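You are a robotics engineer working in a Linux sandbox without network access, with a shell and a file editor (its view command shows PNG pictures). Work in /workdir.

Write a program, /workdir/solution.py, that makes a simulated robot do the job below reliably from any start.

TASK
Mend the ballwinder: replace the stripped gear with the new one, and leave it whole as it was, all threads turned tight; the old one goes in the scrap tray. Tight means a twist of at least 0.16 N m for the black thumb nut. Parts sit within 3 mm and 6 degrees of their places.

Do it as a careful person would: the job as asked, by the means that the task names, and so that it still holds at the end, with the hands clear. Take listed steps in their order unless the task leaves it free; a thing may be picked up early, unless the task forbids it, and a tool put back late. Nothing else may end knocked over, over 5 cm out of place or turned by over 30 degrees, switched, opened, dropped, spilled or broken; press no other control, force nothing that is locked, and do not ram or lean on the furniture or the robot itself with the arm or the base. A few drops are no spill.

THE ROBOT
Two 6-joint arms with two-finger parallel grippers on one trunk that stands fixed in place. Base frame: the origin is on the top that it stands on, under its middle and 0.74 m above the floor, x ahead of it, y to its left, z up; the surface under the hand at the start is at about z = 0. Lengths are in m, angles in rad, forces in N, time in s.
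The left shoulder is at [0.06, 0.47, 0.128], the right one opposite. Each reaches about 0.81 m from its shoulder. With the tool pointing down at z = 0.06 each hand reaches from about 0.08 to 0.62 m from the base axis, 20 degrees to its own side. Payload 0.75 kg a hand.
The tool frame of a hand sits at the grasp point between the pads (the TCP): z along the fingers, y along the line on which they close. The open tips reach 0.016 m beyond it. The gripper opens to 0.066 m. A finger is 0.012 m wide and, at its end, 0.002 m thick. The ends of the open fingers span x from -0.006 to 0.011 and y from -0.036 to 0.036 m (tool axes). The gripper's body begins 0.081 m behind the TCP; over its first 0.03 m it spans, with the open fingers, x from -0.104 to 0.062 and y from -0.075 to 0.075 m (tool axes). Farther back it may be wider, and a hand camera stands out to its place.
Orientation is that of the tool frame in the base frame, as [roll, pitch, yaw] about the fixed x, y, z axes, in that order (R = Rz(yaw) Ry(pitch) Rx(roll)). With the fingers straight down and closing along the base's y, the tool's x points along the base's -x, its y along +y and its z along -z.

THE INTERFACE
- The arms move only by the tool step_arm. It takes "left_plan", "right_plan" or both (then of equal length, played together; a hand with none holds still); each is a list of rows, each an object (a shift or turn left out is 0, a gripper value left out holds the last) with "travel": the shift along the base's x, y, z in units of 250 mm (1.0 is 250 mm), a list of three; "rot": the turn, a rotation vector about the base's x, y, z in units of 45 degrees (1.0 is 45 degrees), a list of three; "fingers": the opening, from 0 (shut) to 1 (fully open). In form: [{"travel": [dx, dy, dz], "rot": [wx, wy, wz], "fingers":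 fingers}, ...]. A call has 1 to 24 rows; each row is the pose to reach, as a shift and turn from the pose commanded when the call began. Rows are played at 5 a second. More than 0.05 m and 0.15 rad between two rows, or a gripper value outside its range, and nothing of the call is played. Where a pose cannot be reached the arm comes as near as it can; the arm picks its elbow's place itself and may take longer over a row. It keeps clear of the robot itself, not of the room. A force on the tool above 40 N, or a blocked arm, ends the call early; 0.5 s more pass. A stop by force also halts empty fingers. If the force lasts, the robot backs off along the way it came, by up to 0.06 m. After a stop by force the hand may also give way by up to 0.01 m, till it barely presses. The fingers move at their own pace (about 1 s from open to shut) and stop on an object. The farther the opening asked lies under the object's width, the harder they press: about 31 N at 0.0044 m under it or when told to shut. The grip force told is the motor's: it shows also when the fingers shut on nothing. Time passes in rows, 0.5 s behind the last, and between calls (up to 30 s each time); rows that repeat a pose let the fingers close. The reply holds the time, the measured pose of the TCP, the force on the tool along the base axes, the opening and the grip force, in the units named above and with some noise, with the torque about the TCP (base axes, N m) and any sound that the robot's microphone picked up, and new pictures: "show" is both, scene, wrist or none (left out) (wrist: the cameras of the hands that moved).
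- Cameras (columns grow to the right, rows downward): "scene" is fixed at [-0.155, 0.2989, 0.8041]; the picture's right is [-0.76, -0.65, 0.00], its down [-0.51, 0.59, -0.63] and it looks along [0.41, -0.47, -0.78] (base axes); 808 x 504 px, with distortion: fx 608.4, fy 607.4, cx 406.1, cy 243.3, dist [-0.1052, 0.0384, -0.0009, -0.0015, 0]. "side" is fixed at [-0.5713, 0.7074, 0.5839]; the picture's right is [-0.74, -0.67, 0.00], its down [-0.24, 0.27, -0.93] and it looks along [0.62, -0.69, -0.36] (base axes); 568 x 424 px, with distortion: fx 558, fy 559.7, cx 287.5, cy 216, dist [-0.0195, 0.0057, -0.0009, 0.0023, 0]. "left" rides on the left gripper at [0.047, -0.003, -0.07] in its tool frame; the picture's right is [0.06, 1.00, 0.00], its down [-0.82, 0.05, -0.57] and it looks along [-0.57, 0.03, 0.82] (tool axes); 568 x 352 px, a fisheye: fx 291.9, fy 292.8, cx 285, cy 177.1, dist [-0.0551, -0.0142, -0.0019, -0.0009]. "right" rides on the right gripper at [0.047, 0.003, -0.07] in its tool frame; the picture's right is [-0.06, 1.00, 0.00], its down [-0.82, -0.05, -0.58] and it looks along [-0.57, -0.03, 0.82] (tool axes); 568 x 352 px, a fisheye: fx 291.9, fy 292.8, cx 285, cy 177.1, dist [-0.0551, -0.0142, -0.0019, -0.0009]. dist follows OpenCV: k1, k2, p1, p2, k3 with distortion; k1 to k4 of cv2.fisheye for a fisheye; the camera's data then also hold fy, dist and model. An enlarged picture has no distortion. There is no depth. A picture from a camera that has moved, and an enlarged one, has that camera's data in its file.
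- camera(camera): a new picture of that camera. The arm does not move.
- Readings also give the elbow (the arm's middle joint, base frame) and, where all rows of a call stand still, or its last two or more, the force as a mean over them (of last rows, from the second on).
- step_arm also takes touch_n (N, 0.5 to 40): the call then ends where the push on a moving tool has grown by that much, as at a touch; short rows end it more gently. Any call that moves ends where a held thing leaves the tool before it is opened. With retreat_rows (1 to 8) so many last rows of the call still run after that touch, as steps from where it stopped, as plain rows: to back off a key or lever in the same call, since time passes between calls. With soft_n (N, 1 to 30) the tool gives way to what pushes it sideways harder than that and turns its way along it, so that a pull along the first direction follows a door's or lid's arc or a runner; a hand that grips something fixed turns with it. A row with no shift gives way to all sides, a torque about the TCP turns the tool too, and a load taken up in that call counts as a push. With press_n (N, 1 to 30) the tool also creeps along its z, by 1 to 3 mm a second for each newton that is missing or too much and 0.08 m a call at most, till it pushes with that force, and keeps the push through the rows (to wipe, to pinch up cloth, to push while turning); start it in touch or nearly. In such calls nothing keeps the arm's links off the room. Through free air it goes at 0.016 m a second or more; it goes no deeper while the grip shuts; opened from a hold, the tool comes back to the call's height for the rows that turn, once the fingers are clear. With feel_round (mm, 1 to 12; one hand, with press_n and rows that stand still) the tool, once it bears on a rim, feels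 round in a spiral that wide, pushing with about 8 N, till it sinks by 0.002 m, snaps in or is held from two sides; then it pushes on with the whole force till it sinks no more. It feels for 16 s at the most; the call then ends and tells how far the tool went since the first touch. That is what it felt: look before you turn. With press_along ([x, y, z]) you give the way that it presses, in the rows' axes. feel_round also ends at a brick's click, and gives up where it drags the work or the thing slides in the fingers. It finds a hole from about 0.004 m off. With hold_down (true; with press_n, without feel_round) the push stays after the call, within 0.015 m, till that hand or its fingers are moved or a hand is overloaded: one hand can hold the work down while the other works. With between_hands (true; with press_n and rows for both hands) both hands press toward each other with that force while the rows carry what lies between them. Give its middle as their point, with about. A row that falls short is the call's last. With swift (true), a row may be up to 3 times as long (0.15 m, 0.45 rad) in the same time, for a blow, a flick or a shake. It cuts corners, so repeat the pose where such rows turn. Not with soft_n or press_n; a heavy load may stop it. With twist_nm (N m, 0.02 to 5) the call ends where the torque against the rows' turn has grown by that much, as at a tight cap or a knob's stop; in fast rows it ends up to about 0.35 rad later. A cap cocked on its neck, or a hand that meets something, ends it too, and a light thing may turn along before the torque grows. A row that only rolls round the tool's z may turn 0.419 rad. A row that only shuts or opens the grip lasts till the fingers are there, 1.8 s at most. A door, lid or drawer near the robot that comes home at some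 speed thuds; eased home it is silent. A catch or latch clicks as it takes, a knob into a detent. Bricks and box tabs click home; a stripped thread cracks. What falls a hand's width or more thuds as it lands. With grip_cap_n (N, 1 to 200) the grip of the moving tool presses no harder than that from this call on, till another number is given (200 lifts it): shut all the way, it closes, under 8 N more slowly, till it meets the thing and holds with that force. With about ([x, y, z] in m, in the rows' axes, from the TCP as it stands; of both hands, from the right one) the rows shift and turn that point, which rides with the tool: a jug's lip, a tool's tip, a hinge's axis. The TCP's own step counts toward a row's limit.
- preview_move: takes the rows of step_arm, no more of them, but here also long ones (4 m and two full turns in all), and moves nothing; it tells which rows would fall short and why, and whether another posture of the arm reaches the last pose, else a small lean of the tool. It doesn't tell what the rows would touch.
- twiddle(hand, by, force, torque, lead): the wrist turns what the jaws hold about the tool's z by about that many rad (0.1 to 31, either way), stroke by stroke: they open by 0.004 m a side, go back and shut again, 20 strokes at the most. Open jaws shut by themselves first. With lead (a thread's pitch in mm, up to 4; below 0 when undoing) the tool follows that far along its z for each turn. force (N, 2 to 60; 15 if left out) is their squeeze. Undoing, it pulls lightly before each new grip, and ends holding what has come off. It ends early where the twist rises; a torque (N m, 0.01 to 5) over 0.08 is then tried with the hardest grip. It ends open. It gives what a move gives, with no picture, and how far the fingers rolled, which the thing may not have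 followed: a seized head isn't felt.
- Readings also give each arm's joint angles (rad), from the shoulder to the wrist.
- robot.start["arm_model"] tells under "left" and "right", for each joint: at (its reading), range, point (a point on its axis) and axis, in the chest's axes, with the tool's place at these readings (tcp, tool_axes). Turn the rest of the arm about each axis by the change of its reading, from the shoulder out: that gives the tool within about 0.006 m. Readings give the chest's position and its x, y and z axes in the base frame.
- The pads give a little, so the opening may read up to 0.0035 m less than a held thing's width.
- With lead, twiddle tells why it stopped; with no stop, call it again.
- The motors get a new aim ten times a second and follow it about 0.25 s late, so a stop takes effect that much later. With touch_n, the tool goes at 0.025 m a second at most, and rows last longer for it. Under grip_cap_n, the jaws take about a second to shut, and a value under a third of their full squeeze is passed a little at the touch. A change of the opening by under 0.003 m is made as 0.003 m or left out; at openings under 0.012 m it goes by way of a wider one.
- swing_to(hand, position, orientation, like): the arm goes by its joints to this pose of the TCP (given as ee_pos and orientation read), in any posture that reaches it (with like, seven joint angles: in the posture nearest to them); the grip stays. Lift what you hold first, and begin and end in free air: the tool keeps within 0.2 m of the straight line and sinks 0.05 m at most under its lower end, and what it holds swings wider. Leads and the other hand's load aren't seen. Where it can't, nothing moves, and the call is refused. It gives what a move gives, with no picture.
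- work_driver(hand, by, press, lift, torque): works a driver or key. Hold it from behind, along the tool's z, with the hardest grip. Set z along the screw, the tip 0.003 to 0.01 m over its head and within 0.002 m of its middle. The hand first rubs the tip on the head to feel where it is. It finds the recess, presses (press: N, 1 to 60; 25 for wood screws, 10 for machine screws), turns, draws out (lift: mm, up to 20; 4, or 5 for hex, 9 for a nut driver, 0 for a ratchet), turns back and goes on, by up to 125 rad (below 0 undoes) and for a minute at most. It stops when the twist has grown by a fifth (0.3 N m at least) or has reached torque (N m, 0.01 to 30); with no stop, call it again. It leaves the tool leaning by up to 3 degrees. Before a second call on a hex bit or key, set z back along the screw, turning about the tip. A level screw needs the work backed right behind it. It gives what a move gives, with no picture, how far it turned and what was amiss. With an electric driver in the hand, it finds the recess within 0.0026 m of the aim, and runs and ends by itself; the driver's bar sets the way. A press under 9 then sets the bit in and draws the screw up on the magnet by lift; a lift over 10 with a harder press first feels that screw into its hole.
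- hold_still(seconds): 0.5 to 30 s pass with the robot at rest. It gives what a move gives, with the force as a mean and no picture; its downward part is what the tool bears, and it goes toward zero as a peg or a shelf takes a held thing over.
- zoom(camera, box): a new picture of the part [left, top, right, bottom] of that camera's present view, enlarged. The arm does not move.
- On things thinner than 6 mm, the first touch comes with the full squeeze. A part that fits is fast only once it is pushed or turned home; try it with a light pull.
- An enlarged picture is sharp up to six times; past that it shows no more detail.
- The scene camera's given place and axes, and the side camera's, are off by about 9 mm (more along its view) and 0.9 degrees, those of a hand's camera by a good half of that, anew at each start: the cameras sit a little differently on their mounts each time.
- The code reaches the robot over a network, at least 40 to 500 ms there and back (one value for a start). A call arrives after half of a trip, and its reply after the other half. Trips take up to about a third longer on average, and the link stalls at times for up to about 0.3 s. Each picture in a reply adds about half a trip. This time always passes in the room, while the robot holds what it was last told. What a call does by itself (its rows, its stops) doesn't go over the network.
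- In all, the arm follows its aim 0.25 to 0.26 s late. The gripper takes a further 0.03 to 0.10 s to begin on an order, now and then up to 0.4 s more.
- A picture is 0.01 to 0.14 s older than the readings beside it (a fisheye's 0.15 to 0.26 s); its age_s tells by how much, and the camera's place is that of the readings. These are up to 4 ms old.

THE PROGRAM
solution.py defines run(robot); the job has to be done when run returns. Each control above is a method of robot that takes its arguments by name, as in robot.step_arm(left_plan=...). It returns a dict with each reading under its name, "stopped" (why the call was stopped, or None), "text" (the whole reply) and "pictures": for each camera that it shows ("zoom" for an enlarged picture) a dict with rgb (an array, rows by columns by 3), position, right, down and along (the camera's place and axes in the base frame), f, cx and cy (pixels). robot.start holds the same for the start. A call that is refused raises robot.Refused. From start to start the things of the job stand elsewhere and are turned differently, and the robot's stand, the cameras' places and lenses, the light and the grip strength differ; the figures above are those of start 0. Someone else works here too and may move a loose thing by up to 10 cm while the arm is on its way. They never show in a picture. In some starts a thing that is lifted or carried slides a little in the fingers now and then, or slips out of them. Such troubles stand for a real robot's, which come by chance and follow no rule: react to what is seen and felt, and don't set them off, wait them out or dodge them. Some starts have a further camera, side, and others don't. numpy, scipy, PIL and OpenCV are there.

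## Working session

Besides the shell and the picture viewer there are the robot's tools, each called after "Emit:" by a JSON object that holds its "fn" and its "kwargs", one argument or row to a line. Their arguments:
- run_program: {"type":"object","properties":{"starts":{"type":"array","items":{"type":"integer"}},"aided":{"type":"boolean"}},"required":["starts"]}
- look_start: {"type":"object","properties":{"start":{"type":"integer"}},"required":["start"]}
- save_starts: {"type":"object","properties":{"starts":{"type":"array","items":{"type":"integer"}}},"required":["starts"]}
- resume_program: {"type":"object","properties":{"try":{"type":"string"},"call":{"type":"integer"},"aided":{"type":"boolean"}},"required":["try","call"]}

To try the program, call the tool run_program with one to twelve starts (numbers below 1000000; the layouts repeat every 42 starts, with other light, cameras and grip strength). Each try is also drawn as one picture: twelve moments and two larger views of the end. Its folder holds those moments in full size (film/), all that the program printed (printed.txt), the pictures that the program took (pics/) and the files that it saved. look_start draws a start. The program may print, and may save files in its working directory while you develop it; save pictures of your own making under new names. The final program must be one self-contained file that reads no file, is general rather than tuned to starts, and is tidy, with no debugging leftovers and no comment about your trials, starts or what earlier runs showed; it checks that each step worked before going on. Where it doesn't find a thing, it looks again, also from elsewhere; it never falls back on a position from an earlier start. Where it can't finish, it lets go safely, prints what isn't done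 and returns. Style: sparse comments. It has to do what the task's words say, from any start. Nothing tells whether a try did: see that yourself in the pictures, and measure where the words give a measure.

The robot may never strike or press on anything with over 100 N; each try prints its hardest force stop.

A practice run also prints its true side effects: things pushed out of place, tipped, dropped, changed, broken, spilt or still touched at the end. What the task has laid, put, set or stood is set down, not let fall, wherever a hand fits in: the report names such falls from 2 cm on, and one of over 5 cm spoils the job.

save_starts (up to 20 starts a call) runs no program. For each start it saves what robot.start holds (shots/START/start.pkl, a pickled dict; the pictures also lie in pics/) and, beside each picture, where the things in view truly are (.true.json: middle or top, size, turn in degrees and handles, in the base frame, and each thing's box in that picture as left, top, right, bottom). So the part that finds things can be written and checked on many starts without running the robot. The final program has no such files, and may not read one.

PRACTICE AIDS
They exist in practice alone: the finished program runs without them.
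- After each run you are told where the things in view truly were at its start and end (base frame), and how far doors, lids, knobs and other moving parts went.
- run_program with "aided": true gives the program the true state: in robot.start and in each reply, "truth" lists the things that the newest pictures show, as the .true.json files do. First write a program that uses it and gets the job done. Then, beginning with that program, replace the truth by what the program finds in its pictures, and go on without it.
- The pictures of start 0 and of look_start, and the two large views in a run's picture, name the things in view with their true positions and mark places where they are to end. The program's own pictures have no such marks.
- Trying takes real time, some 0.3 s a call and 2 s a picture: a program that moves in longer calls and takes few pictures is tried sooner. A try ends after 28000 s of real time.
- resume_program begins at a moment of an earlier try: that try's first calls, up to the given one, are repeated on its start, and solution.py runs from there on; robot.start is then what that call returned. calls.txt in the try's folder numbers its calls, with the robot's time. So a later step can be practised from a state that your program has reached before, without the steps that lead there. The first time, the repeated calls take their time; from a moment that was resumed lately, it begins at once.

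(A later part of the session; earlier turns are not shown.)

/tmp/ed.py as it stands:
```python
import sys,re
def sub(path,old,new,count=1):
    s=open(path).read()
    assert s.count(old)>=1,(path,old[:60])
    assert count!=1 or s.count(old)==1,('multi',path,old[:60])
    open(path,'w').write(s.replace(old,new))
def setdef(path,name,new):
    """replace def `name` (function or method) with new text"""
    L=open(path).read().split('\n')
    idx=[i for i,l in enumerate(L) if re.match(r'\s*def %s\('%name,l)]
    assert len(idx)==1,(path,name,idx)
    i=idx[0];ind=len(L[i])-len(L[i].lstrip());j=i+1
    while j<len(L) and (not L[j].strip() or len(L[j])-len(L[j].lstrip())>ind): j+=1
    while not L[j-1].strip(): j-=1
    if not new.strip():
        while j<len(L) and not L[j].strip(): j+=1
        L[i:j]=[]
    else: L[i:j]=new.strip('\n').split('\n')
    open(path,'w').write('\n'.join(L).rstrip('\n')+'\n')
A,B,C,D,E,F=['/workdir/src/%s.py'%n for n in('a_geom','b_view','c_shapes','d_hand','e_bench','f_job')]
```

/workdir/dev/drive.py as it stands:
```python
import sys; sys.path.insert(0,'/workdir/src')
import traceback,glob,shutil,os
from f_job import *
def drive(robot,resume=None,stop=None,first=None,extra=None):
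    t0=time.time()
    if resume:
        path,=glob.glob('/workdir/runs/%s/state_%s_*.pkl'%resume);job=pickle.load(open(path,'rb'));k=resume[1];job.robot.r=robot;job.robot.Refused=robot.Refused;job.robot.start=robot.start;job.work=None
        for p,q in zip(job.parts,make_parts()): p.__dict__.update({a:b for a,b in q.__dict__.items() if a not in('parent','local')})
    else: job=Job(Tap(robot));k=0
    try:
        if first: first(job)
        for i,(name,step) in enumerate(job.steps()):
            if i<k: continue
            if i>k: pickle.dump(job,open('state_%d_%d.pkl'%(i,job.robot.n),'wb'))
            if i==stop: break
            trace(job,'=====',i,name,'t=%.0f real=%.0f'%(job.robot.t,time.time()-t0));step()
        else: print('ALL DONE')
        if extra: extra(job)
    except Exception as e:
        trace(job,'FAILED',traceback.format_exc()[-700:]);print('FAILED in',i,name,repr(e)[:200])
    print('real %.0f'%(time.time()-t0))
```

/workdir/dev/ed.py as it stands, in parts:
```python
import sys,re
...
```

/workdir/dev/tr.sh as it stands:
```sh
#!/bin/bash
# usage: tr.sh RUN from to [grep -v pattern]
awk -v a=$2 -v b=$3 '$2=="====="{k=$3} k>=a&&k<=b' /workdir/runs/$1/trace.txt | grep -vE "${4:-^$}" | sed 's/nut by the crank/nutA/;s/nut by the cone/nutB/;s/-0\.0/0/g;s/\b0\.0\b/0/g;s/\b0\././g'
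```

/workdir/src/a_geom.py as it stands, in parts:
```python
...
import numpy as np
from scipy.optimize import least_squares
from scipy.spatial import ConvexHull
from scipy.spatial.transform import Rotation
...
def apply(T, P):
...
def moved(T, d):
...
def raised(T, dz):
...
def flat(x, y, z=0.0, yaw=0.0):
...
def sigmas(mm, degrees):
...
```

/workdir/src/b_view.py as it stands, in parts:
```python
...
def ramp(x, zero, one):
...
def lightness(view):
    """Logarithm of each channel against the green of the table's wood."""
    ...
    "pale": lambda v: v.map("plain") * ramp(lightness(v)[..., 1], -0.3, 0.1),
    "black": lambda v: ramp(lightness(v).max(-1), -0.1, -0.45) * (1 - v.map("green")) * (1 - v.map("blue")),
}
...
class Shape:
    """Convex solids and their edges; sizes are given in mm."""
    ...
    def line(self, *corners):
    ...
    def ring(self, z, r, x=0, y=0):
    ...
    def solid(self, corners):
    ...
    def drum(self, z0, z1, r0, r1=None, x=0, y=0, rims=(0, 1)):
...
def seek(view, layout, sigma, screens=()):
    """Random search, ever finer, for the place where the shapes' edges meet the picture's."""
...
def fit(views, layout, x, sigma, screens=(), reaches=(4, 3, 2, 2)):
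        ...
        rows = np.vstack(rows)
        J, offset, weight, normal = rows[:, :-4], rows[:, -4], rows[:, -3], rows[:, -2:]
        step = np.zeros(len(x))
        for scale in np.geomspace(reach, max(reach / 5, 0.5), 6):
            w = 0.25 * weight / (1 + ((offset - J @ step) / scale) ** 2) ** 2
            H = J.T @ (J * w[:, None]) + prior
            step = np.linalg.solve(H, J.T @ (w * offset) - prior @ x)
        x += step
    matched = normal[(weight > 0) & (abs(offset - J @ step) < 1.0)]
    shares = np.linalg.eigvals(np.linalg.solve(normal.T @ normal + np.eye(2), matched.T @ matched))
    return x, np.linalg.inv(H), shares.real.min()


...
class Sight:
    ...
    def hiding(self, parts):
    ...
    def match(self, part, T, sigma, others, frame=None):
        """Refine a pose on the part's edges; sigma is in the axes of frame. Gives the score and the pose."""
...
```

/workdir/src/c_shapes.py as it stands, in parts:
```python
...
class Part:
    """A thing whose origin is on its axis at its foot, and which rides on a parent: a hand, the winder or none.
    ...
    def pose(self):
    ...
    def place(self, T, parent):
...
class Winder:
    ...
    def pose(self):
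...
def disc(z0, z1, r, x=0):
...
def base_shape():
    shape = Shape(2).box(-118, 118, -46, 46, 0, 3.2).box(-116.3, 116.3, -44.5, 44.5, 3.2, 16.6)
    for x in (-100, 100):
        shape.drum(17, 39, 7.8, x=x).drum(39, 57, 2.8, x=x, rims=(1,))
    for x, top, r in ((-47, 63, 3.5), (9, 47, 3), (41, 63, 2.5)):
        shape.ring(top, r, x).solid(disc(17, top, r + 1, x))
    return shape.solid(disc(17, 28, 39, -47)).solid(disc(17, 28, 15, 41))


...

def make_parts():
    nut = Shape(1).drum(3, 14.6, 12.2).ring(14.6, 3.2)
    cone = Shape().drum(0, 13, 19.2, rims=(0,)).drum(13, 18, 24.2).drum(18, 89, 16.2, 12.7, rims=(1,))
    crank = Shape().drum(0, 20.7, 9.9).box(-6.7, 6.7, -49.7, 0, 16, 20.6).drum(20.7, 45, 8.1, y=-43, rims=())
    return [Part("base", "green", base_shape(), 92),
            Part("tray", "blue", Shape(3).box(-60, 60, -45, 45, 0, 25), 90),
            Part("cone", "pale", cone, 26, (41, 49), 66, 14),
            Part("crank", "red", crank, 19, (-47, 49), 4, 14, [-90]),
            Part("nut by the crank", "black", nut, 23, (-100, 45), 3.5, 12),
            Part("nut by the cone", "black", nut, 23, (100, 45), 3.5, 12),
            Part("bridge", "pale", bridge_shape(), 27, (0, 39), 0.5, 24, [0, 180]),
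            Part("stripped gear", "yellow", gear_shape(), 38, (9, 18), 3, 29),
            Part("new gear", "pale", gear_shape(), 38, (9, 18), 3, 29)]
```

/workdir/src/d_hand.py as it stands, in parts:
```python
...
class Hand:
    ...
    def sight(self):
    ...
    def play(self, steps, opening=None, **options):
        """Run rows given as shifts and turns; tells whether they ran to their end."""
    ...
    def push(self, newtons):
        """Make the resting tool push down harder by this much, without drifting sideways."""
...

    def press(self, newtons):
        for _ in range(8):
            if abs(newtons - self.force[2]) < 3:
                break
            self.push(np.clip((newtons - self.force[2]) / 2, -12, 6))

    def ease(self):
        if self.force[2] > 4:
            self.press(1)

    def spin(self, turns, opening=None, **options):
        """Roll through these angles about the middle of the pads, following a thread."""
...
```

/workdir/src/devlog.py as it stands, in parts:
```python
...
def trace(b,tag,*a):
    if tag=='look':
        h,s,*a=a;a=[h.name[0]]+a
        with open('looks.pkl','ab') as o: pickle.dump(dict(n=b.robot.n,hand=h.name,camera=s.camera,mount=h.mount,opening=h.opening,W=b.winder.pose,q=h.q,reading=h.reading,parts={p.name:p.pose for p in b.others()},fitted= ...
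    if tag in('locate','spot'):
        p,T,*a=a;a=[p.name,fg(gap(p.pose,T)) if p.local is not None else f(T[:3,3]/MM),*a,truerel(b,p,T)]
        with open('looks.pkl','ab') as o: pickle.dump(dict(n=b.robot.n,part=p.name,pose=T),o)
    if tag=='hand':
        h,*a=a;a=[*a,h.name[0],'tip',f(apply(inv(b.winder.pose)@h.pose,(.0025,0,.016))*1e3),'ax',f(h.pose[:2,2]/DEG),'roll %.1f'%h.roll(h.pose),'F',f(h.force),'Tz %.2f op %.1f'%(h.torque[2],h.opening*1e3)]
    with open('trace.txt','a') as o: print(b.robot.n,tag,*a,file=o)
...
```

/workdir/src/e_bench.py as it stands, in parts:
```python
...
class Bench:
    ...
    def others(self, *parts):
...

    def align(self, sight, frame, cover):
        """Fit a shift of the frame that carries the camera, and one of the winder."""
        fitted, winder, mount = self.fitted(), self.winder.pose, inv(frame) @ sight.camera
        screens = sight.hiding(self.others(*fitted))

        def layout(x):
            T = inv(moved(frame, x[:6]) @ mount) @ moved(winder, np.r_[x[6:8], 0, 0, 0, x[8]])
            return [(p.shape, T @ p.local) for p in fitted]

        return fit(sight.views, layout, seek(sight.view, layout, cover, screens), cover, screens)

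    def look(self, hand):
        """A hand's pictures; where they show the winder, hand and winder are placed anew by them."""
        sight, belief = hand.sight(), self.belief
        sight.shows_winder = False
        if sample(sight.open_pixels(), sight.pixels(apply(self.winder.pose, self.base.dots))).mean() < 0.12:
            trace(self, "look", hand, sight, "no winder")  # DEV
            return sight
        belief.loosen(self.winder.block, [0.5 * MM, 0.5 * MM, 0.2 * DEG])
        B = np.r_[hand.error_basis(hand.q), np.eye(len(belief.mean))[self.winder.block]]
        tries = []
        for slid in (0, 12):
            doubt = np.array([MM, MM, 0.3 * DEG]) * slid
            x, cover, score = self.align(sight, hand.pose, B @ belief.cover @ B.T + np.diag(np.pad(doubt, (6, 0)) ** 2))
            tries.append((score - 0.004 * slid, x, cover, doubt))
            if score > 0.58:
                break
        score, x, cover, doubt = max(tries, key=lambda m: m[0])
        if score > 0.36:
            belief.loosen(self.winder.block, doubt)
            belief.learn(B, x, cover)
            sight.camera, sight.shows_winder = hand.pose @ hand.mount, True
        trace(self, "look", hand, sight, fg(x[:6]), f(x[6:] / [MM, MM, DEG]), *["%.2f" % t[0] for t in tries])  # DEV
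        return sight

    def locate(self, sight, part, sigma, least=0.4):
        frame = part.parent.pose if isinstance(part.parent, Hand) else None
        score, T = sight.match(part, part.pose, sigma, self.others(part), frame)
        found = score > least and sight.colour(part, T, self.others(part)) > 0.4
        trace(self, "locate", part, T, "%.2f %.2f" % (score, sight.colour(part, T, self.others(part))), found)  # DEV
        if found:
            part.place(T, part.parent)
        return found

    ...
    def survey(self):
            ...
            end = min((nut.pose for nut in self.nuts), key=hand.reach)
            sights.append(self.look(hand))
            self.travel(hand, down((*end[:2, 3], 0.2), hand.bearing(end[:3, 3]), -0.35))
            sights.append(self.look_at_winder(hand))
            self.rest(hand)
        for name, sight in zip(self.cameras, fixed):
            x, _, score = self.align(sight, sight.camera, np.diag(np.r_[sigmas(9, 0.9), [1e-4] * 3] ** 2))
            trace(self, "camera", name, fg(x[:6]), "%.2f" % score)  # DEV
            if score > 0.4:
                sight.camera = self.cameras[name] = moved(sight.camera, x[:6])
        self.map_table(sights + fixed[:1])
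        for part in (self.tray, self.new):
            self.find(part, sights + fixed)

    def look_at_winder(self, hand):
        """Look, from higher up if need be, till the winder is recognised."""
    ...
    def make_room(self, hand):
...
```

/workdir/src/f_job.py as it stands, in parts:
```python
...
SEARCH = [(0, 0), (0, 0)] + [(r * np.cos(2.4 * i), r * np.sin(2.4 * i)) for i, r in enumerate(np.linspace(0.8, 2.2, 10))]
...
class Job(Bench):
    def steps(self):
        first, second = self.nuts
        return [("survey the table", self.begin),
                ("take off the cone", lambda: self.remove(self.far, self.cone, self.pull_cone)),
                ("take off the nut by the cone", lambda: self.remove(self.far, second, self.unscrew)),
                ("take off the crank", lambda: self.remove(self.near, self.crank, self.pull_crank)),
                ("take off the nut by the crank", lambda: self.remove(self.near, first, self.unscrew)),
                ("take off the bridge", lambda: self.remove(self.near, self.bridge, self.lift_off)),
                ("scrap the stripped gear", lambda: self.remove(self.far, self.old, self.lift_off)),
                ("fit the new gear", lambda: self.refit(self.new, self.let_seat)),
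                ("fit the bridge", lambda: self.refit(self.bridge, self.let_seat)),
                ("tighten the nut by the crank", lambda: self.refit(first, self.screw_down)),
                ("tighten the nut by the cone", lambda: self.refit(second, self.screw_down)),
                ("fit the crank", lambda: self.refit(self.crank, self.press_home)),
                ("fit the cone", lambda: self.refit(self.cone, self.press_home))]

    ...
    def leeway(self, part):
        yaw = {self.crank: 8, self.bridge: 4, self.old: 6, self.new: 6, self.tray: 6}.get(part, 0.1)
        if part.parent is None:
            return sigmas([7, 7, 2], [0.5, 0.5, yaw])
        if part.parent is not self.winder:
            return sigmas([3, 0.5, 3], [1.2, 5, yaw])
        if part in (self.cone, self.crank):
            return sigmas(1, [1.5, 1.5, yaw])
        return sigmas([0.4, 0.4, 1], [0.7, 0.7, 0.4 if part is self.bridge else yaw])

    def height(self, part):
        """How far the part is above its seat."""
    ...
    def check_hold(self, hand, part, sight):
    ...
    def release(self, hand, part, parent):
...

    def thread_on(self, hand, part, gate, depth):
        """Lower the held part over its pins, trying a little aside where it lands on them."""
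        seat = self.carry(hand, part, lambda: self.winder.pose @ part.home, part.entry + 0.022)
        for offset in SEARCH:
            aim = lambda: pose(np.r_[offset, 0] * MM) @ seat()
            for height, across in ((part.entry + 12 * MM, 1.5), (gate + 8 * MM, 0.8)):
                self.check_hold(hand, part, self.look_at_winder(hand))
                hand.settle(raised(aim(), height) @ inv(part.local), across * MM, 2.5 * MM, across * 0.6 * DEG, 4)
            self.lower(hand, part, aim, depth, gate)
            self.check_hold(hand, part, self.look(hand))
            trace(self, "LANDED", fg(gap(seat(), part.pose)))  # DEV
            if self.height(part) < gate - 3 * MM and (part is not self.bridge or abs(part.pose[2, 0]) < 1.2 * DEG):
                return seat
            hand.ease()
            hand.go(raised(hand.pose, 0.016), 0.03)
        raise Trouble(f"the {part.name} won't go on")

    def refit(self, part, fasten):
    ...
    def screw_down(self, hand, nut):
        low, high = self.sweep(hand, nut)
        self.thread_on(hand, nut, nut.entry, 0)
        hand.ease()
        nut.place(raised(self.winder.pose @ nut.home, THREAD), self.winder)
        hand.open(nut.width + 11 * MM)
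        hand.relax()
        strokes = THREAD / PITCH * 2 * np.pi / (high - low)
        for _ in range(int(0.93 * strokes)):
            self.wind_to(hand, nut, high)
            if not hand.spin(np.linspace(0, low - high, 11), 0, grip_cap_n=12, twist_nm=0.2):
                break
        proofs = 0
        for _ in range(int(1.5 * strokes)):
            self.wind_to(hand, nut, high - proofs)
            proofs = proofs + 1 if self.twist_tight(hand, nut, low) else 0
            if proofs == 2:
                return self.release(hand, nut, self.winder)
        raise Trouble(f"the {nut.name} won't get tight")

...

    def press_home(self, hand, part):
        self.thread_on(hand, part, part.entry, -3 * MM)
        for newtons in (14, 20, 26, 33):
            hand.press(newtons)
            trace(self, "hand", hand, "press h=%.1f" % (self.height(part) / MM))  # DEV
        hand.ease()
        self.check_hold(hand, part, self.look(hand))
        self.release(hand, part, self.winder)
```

View /workdir/dev/c.png

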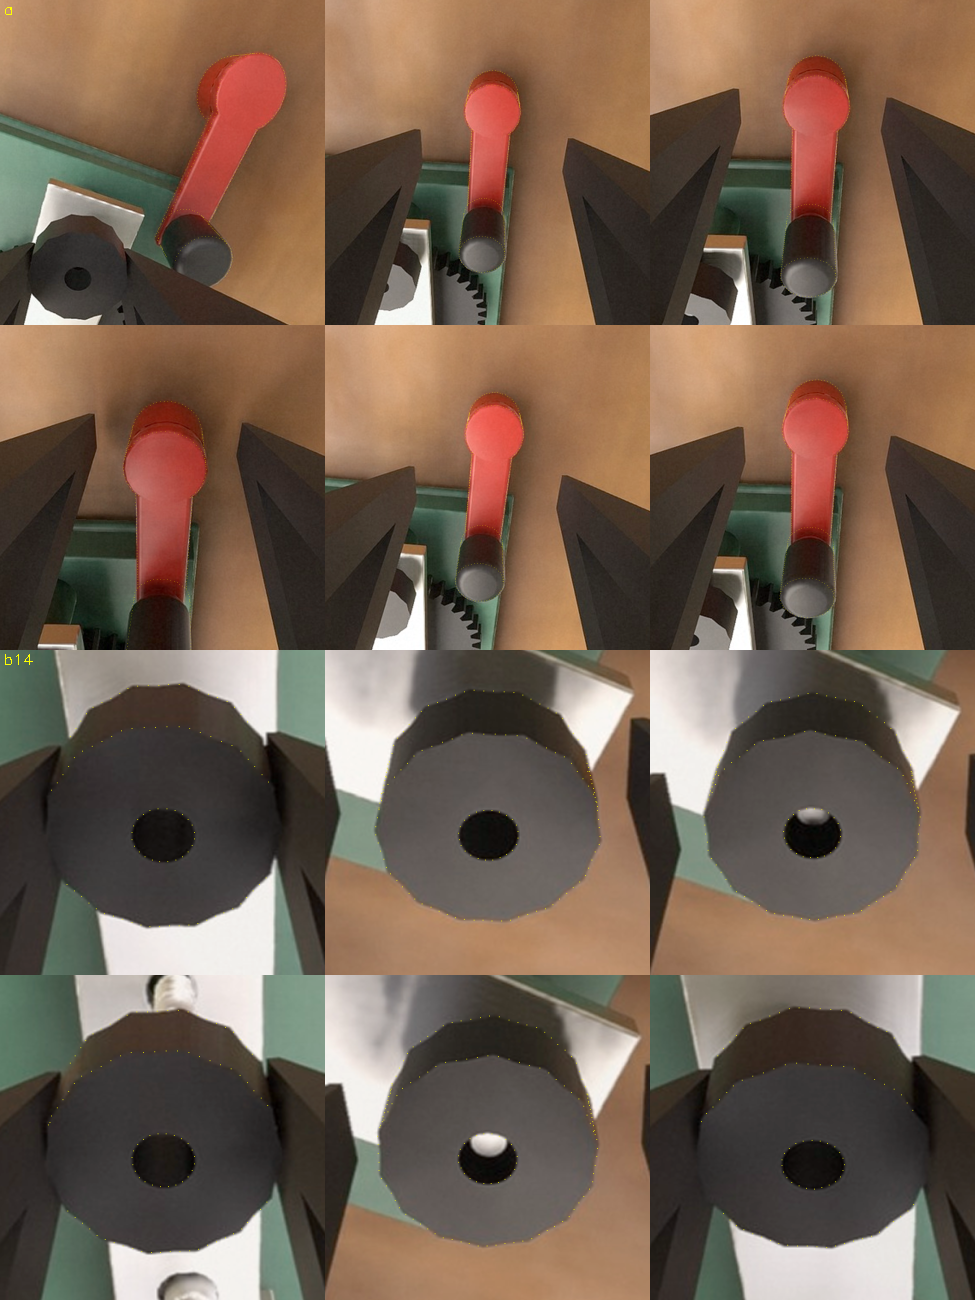

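```bash
cd /workdir/dev; python - <<'EOF'
from ed import *
sub(B,"(abs(offset - J @ step) < 1.0)","(abs(offset - J @ step) < 1.25)")
sub(B,"ramp(lightness(v).max(-1), -0.1, -0.45)","ramp(lightness(v).max(-1), 0.05, -0.35)")
sub(C,'''    for x, top, r in ((-47, 63, 3.5), (9, 47, 3), (41, 63, 2.5)):
        shape.ring(top, r, x).solid(disc(17, top, r + 1, x))
    return shape.solid(disc(17, 28, 39, -47)).solid(disc(17, 28, 15, 41))''','''    for x, top, r in ((-47, 28, 39), (-47, 63, 4.5), (9, 47, 4), (41, 28, 15), (41, 63, 3.5)):
        shape.solid(disc(17, top, r, x))
    return shape.ring(47, 3, 9)''')
sub(C,'''def make_parts():
    nut = Shape(1).drum(3, 14.6, 12.2).ring(14.6, 3.2)''','''def crank_shape():
    shape = Shape(1).drum(0, 20.4, 9.9).drum(20.7, 46.3, 8.3, y=-44)
    for x in (-7, 7):
        shape.line((x, -7, 20.7), (x, -50, 20.7)).line((x, -7, 16), (x, -50, 16))
    return shape.solid([(x, y, z) for x in (-7, 7) for y in (0, -25, -50) for z in (16, 20.7)])


def make_parts():
    nut = Shape(1).drum(3.6, 14.6, 12.2).ring(14.6, 3.25)''')
sub(C,"    crank = Shape().drum(0, 20.7, 9.9).box(-6.7, 6.7, -49.7, 0, 16, 20.6).drum(20.7, 45, 8.1, y=-43, rims=())\n","")
sub(C,'"red", crank,','"red", crank_shape(),')
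setdef(E,'fitted','')
setdef(E,'align','''
    def align(self, sight, frame, cover):
        """Fit a shift of the frame that carries the camera and one of the winder; the bridge has a little play."""
        marks = [p for p in (self.base, self.bridge, *self.nuts) if p.parent is self.winder and p is not self.work]
        winder, mount, screens = self.winder.pose, inv(frame) @ sight.camera, sight.hiding(self.others(*marks))
        cover = block_diag(cover, np.diag([0.4 * MM, 0.4 * MM, 0.2 * DEG]) ** 2)

        def layout(x):
            T = inv(moved(frame, x[:6]) @ mount) @ moved(winder, np.r_[x[6:8], 0, 0, 0, x[8]])
            return [(p.shape, T @ (flat(*x[9:11], 0, x[11]) @ p.home if p is self.bridge else p.home)) for p in marks]

        x, cover, score = fit(sight.views, layout, seek(sight.view, layout, cover, screens), cover, screens)
        return x[:9], cover[:9, :9], score
''')
sub(A,"from scipy.optimize import least_squares\n","from scipy.linalg import block_diag\n")
sub(E,"if score > 0.58:","if score > 0.62:")
sub(E,"if score > 0.36:","if score > 0.4:")
sub(E,"self.others(part)) > 0.4","self.others(part)) > 0.3")
sub(F,"            return sigmas([7, 7, 2], [0.5, 0.5, yaw])","            return sigmas([7, 7, 2], [4 if part is self.crank else 0.5, 0.5, yaw])")
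sub(F,'''    def thread_on(self, hand, part, gate, depth):''','''    def pin_offset(self, sight, part, radius):
        """How far the tip of the part's pin is off its drawn place."""
        tip = Part("pin", "pale", Shape(0.4).ring(0, radius).solid(disc(-1, 0, radius)), 0)
        drawn = raised(self.winder.pose @ part.home, part.entry)
        score, T = sight.match(tip, drawn, sigmas([0.8, 0.8, 0.05], 0.01), [part])
        trace(self, "pin", f(apply(inv(drawn), T[:3, 3]) / MM), "%.2f" % score)  # DEV
        return gap(drawn, T)[:2] * (score > 0.55)

    def thread_on(self, hand, part, gate, depth, pin=None):''')
sub(F,'''part.entry + 0.022)
        for offset in SEARCH:
            aim = lambda: pose(np.r_[offset, 0] * MM) @ seat()''','''part.entry + (0.045 if pin else 0.022))
        middle = self.pin_offset(self.look_at_winder(hand), part, pin) if pin else 0
        for offset in SEARCH:
            aim = lambda: flat(*middle + np.array(offset) * MM) @ seat()''')
sub(F,"self.thread_on(hand, nut, nut.entry, 0)","self.thread_on(hand, nut, nut.entry, 0, 2.3)")
sub(F,"self.thread_on(hand, part, part.entry, -3 * MM)","self.thread_on(hand, part, part.entry, -3 * MM, 3.5 if part is self.crank else 2.5)")
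EOF
ls ../runs/025_start0/*.pkl
cat > ../solution.py <<'E'
import sys; sys.path.insert(0,'/workdir/dev')
from drive import *
def run(robot): drive(robot,('025_start0',11))
E
```

```text
../runs/025_start0/looks.pkl
../runs/025_start0/state_10_782.pkl
../runs/025_start0/state_11_1035.pkl
```

Emit:
{"fn": "resume_program", "kwargs": {
  "try": "025_start0",
  "call": 1035,
  "aided": true
}}

```text
start 0: the program ran to its end; ended at 1072 s after 7 calls; force stops 0; side effects: none; picture: runs/026_start0/film.png
truly, at the start (base frame, m): large drive gear middle [0.14, 0.097, 0.035], turned -90.0 degrees; spindle pinion middle [0.14, 0.009, 0.035], turned -90.0 degrees; new gear middle [0.114, -0.157, 0.01], turned -24.0 degrees; bridge plate middle [0.14, 0.05, 0.042], turned -90.0 degrees; black thumb nut middle [0.14, 0.15, 0.052], turned -90.0 degrees; black thumb nut middle [0.14, -0.05, 0.052], turned -90.0 degrees; ballwinder crank middle [0.119, 0.097, 0.073], turned -90.0 degrees; winding cone middle [0.14, 0.009, 0.094], turned -90.0 degrees; stripped gear middle [0.14, 0.041, 0.028], turned -90.0 degrees; scrap tray top [0.249, -0.297, 0.004], turned -79.0 degrees; leaflet middle [0.445, 0.062, 0.133], turned -74.0 degrees; ballwinder base middle [0.14, 0.05, 0.029], turned -90.0 degrees; scrap tray middle [0.249, -0.297, 0.013], turned -79.0 degrees
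truly, at the end (base frame, m): large drive gear middle [0.137, 0.089, 0.035], turned -92.0 degrees; spindle pinion middle [0.134, 0.001, 0.035], turned -91.0 degrees; new gear middle [0.135, 0.033, 0.028], turned 0.0 degrees; bridge plate middle [0.136, 0.041, 0.042], turned -92.0 degrees; black thumb nut middle [0.139, 0.142, 0.052], turned -106.0 degrees; black thumb nut middle [0.132, -0.058, 0.052], turned 51.0 degrees; ballwinder crank middle [0.174, 0.169, 0.026], turned -3.0 degrees; winding cone middle [0.253, -0.098, 0.045], turned 15.0 degrees; stripped gear middle [0.257, -0.291, 0.014], turned -166.0 degrees; scrap tray top [0.249, -0.297, 0.004], turned -79.0 degrees; ballwinder base middle [0.135, 0.042, 0.029], turned -92.0 degrees; scrap tray middle [0.249, -0.297, 0.013], turned -79.0 degrees; leaflet middle [0.445, 0.062, 0.133], turned -74.0 degrees
FAILED in 11 fit the crank AttributeError("'Job' object has no attribute 'fitted'")
real 8
```

```bash
cd /workdir && sed -i 's/fitted=\[p.name for p in b.fitted()\],/fitted=[p.name for p in b.parts if p.parent is b.winder],/' src/devlog.py; python -m pyflakes --version 2>&1 | head -1
```

```text
python3.13: No module named pyflakes
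```

Emit:
{"fn": "resume_program", "kwargs": {
  "try": "025_start0",
  "call": 1035,
  "aided": true
}}

```text
start 0: the program ran to its end; ended at 1196 s after 154 calls; force stops 0; side effects: none; picture: runs/027_start0/film.png
truly, at the start (base frame, m): large drive gear middle [0.14, 0.097, 0.035], turned -90.0 degrees; spindle pinion middle [0.14, 0.009, 0.035], turned -90.0 degrees; new gear middle [0.114, -0.157, 0.01], turned -24.0 degrees; bridge plate middle [0.14, 0.05, 0.042], turned -90.0 degrees; black thumb nut middle [0.14, 0.15, 0.052], turned -90.0 degrees; black thumb nut middle [0.14, -0.05, 0.052], turned -90.0 degrees; ballwinder crank middle [0.119, 0.097, 0.073], turned -90.0 degrees; winding cone middle [0.14, 0.009, 0.094], turned -90.0 degrees; stripped gear middle [0.14, 0.041, 0.028], turned -90.0 degrees; scrap tray top [0.249, -0.297, 0.004], turned -79.0 degrees; leaflet middle [0.445, 0.062, 0.133], turned -74.0 degrees; ballwinder base middle [0.14, 0.05, 0.029], turned -90.0 degrees; scrap tray middle [0.249, -0.297, 0.013], turned -79.0 degrees
truly, at the end (base frame, m): large drive gear middle [0.137, 0.089, 0.035], turned -91.0 degrees; spindle pinion middle [0.134, 0.001, 0.035], turned -91.0 degrees; new gear middle [0.135, 0.033, 0.028], turned 0.0 degrees; bridge plate middle [0.136, 0.041, 0.042], turned -92.0 degrees; black thumb nut middle [0.139, 0.142, 0.052], turned -106.0 degrees; black thumb nut middle [0.132, -0.058, 0.052], turned 52.0 degrees; ballwinder crank middle [0.116, 0.09, 0.073], turned -92.0 degrees; winding cone middle [0.134, 0.001, 0.094], turned 44.0 degrees; stripped gear middle [0.257, -0.291, 0.014], turned -166.0 degrees; scrap tray top [0.249, -0.297, 0.004],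 turned -79.0 degrees; ballwinder base middle [0.135, 0.042, 0.029], turned -92.0 degrees; leaflet middle [0.445, 0.062, 0.133], turned -74.0 degrees; scrap tray middle [0.249, -0.297, 0.013], turned -79.0 degrees
ALL DONE
real 226
```

```bash
cd /workdir && dev/tr.sh 027_start0 11 12 ' look ' | cut -c1-130
```

```text
1035 ===== 11 fit the crank t=1064 real=0
1035 route right [140.0 -291.4 250.0] roll .2 lack 0 z [85.7 250.0]
1037 route left [169.9 186.6 77.9] roll -.4 lack 0 z [255.6 77.9]
1042 locate crank [.7 -1.2 .5 -2.6 0 -1.4] .76 .60 True true-est [1.7 -.6 -.3] tilt 4
1047 locate crank [-.2 .4 .3 -.2 -.1 -.1] .75 .60 True true-est [2 -.7 -.7] tilt 4
1051 locate crank [-.5 .5 .1 -.5 -.1 .3] .73 .59 True true-est [2.8 -.6 -1] tilt 4
1053 hand round l tip [-151.4 35.6 4.6] ax [0 .1] roll -.4 F [1.7 -5.4 -.3] Tz 01 op 38.9
1054 hand shut l tip [-151.5 35.4 4.5] ax [0 .1] roll -.4 F [1.4 -3.9 -.5] Tz .01 op 18.9
1058 locate crank [.1 -.2 -.6 .3 -.3 .4] .70 .56 True true-est [2.6 .4 -.7] tilt 3
1058 route left [129.7 86.3 127.2] roll -1.8 lack 0 z [39.2 127.2]
1063 pin [-.1 .1 0] .83
1066 locate crank [-.1 0 -.2 0 .5 .3] .65 .47 True true-est [-0 .9 .6] tilt 2
1070 locate crank [0 0 .1 0 -.2 .1] .64 .49 True true-est [-0 .6 1] tilt 1
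1071   sink [.4 .8 22.4 .1 -.2 0] [0 -1.5 2.8]
1072   sink [0 -.2 18.6 -.2 -.2 0] [.4 -.5 3.1]
1073   sink [-.4 0 15.2 -.2 -.1 0] [-.2 -1.0 2.0]
1074   sink [-.6 -.1 13.3 -.4 0 -.2] [.4 -1.1 1.6]
1075   sink [-.1 -.7 11.8 -.4 0 -.2] [.2 -1.0 3.2]
1076   sink [-.4 -.7 9.4 -.5 0 -.2] [0 -1.3 2.1]
1077   sink [-.3 .2 5.8 -.5 0 -.2] [.2 -1.5 2.4]
1078   sink [0 -.2 2.4 -.4 -.1 .2] [0 .1 2.7]
1079   sink [-.2 .5 .1 -.5 -.2 .2] [.2 -.5 2.5]
1080   sink [-.1 .3 -.1 -.7 -.2 .2] [-1.3 1.4 5.8]
1081   sink [-.1 .2 -.2 -.6 -.2 -.3] [-2.0 4.1 8.7]
1084 locate crank [.1 0 .2 -.1 -.3 0] .63 .54 True true-est [-.1 1 1.1] tilt 1
1084 LANDED [.3 -.2 .2 -.7 -.7 -.4]
1085 hand press h=0 l tip [-46.8 1.4 52.4] ax [3.5 -.3] roll -1.8 F [-1.5 3.5 13.2] Tz 09 op 18.9
1087 hand press h=0 l tip [-46.4 1.3 52.3] ax [3.4 0] roll -1.8 F [-2.2 3.6 17.6] Tz 03 op 18.9
1088 !! step_arm heard: snap
1089 hand press h=-1.6 l tip [-46.7 1.2 50.7] ax [3.4 .1] roll -1.8 F [-1.4 2.8 26.9] Tz 03 op 18.9
1096 hand press h=-8.0 l tip [-46.7 1.2 44.4] ax [3.6 .6] roll -1.8 F [-.6 -3.8 31.5] Tz 05 op 18.9
1103 locate crank [-.3 0 6.2 -.3 -.5 .3] .65 .60 True true-est [-.2 .5 1.8] tilt 0
1107 locate crank [.3 0 .7 .2 -.1 -.2] .71 .60 True true-est [-.3 .3 1.1] tilt 0
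1108 ===== 12 fit the cone t=1128 real=119
1108 route left [140.0 291.4 250.0] roll -.2 lack 0 z [107.9 250.0]
1110 route right [250.0 -99.9 139.4] roll -.1 lack 0 z [253.3 139.4]
1115 locate cone [-.5 1.0 .4 -.2 -.1 0] .73 .99 True true-est [-1.5 -.5 -1.8] tilt 0
1120 locate cone [0 .4 -.4 -.1 0 0] .71 .99 True true-est [-.8 -.7 -1.4] tilt 0
1124 locate cone [.2 -.2 .2 -.1 .2 0] .71 .98 True true-est [-1.1 -1.1 -1.6] tilt 0
1126 hand round r tip [137.1 123.3 66.3] ax [-.1 0] roll -.1 F [-2.9 -5.3 -.6] Tz 02 op 46.2
1127 hand shut r tip [137.9 123.8 66.9] ax [0 -.3] roll -.1 F [-2.1 -4.6 0] Tz 01 op 25.7
1131 locate cone [.2 -.3 0 0 .1 0] .62 .99 True true-est [-.4 -1.1 -2] tilt 0
1131 route right [127.8 1.0 189.2] roll .1 lack 0 z [99.2 189.2]
1136 pin [0 0 0] .00
1139 locate cone [.1 -.1 0 -.1 0 0] .73 .99 True true-est [.7 .9 -.7] tilt 1
1145 locate cone [.1 .3 0 .2 -.1 0] .74 .99 True true-est [.7 .6 .2] tilt 0
1148   sink [.1 -.4 22.0 -.1 -.1 .1] [-.1 3.2 -1.0]
1149   sink [1.1 -.1 20.7 .1 -.1 .1] [0 3.7 0]
1150   sink [1.2 -1.2 16.4 -.1 -.1 0] [1.1 5.2 .6]
1151   sink [.9 -1.2 16.2 -.1 -.1 .1] [-.1 1.4 .3]
1152   sink [.3 -1.2 16.1 -.1 -.1 .1] [-.6 -4.9 -2.8]
1153   sink [.3 -1.2 16.1 -.1 -.1 .1] [-.9 -5.4 -1.6]
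1154   sink [-.1 .5 17.7 .2 -.1 .1] [-.3 -7.4 -1.5]
1155   sink [-1.5 1.4 17.5 .3 .2 -.1] [-.5 -1.6 1.3]
1156   sink [-1.4 1.3 17.6 .3 .2 -.1] [-1.0 -.4 -.3]
1157   sink [-.7 1.2 17.6 .3 0 -.1] [0 -2.4 -1.6]
1158   sink [-.6 1.4 17.6 .3 0 -.1] [0 2.1 1.3]
1159   sink [-.5 1.0 15.7 .3 0 -.1] [0 3.2 1.8]
1160   sink [.6 0 12.4 .2 0 0] [.8 4.9 1.5]
1161   sink [.2 0 8.7 .3 0 -.1] [.8 4.3 1.4]
1162   sink [.2 0 4.8 .4 0 0] [.5 1.1 2.6]
1163   sink [.5 .5 2.1 .5 0 0] [-.2 .4 1.8]
1164   sink [.5 .6 1.6 .5 0 0] [-.5 -.7 4.5]
1165   sink [.6 .6 1.3 .5 0 0] [.1 3.6 9.6]
1168 locate cone [.2 .1 0 0 -.1 0] .71 .99 True true-est [1.2 .1 -.1] tilt 1
1168 LANDED [.5 .6 1.1 .5 -.2 -.1]
1171 hand press h=.9 r tip [42.0 -.1 115.2] ax [0 .3] roll .1 F [.6 1.5 13.7] Tz .01 op 25.7
1173 hand press h=.7 r tip [42.0 0 115.0] ax [-.1 .3] roll .1 F [.1 1.0 20.8] Tz .01 op 25.7
1175 !! step_arm heard: snap
1175 hand press h=-.2 r tip [42.0 -.2 114.1] ax [-.1 .1] roll .1 F [0 .7 24.3] Tz .00 op 25.7
1177 hand press h=-.3 r tip [41.8 -.2 114.0] ax [-.1 .2] roll .1 F [0 4.0 33.9] Tz .01 op 25.7
1184 locate cone [-.1 -.6 .1 -.5 .1 0] .72 .99 True true-est [1.4 1.2 -.1] tilt 0
1188 locate cone [-.2 0 .1 0 -.2 0] .79 .99 True true-est [.4 .6 -.2] tilt 0
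```

```bash
cd /workdir/dev; python - <<'EOF'
from ed import *
setdef(D,'press','''
    def press(self, newtons):
        """Bring the downward push to this; true if something snaps home on the way."""
        for _ in range(8):
            if abs(newtons - self.force[2]) < 3:
                break
            self.push(np.clip((newtons - self.force[2]) / 2, -12, 5))
            if "snap" in self.reply["text"]:
                return True
        return False
''')
setdef(F,'press_home','''
    def press_home(self, hand, part):
        self.thread_on(hand, part, part.entry, -3 * MM, 3.5 if part is self.crank else 2.5)
        snapped = hand.press(22) or hand.press(34)
        trace(self, "hand", hand, "SNAP %s h=%.1f" % (snapped, self.height(part) / MM), list(hand.reply))  # DEV
        hand.ease()
        self.check_hold(hand, part, self.look(hand))
        self.release(hand, part, self.winder)
''')
sub(F,'''                ("fit the cone", lambda: self.refit(self.cone, self.press_home))]''','''                ("fit the cone", lambda: self.refit(self.cone, self.press_home)),
                ("move the hands clear", lambda: self.make_room(None))]''')
EOF
cat > ../solution.py <<'E'
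import sys; sys.path.insert(0,'/workdir/dev')
from drive import *
def run(robot): drive(robot)
E
```

```text
(no output)
```

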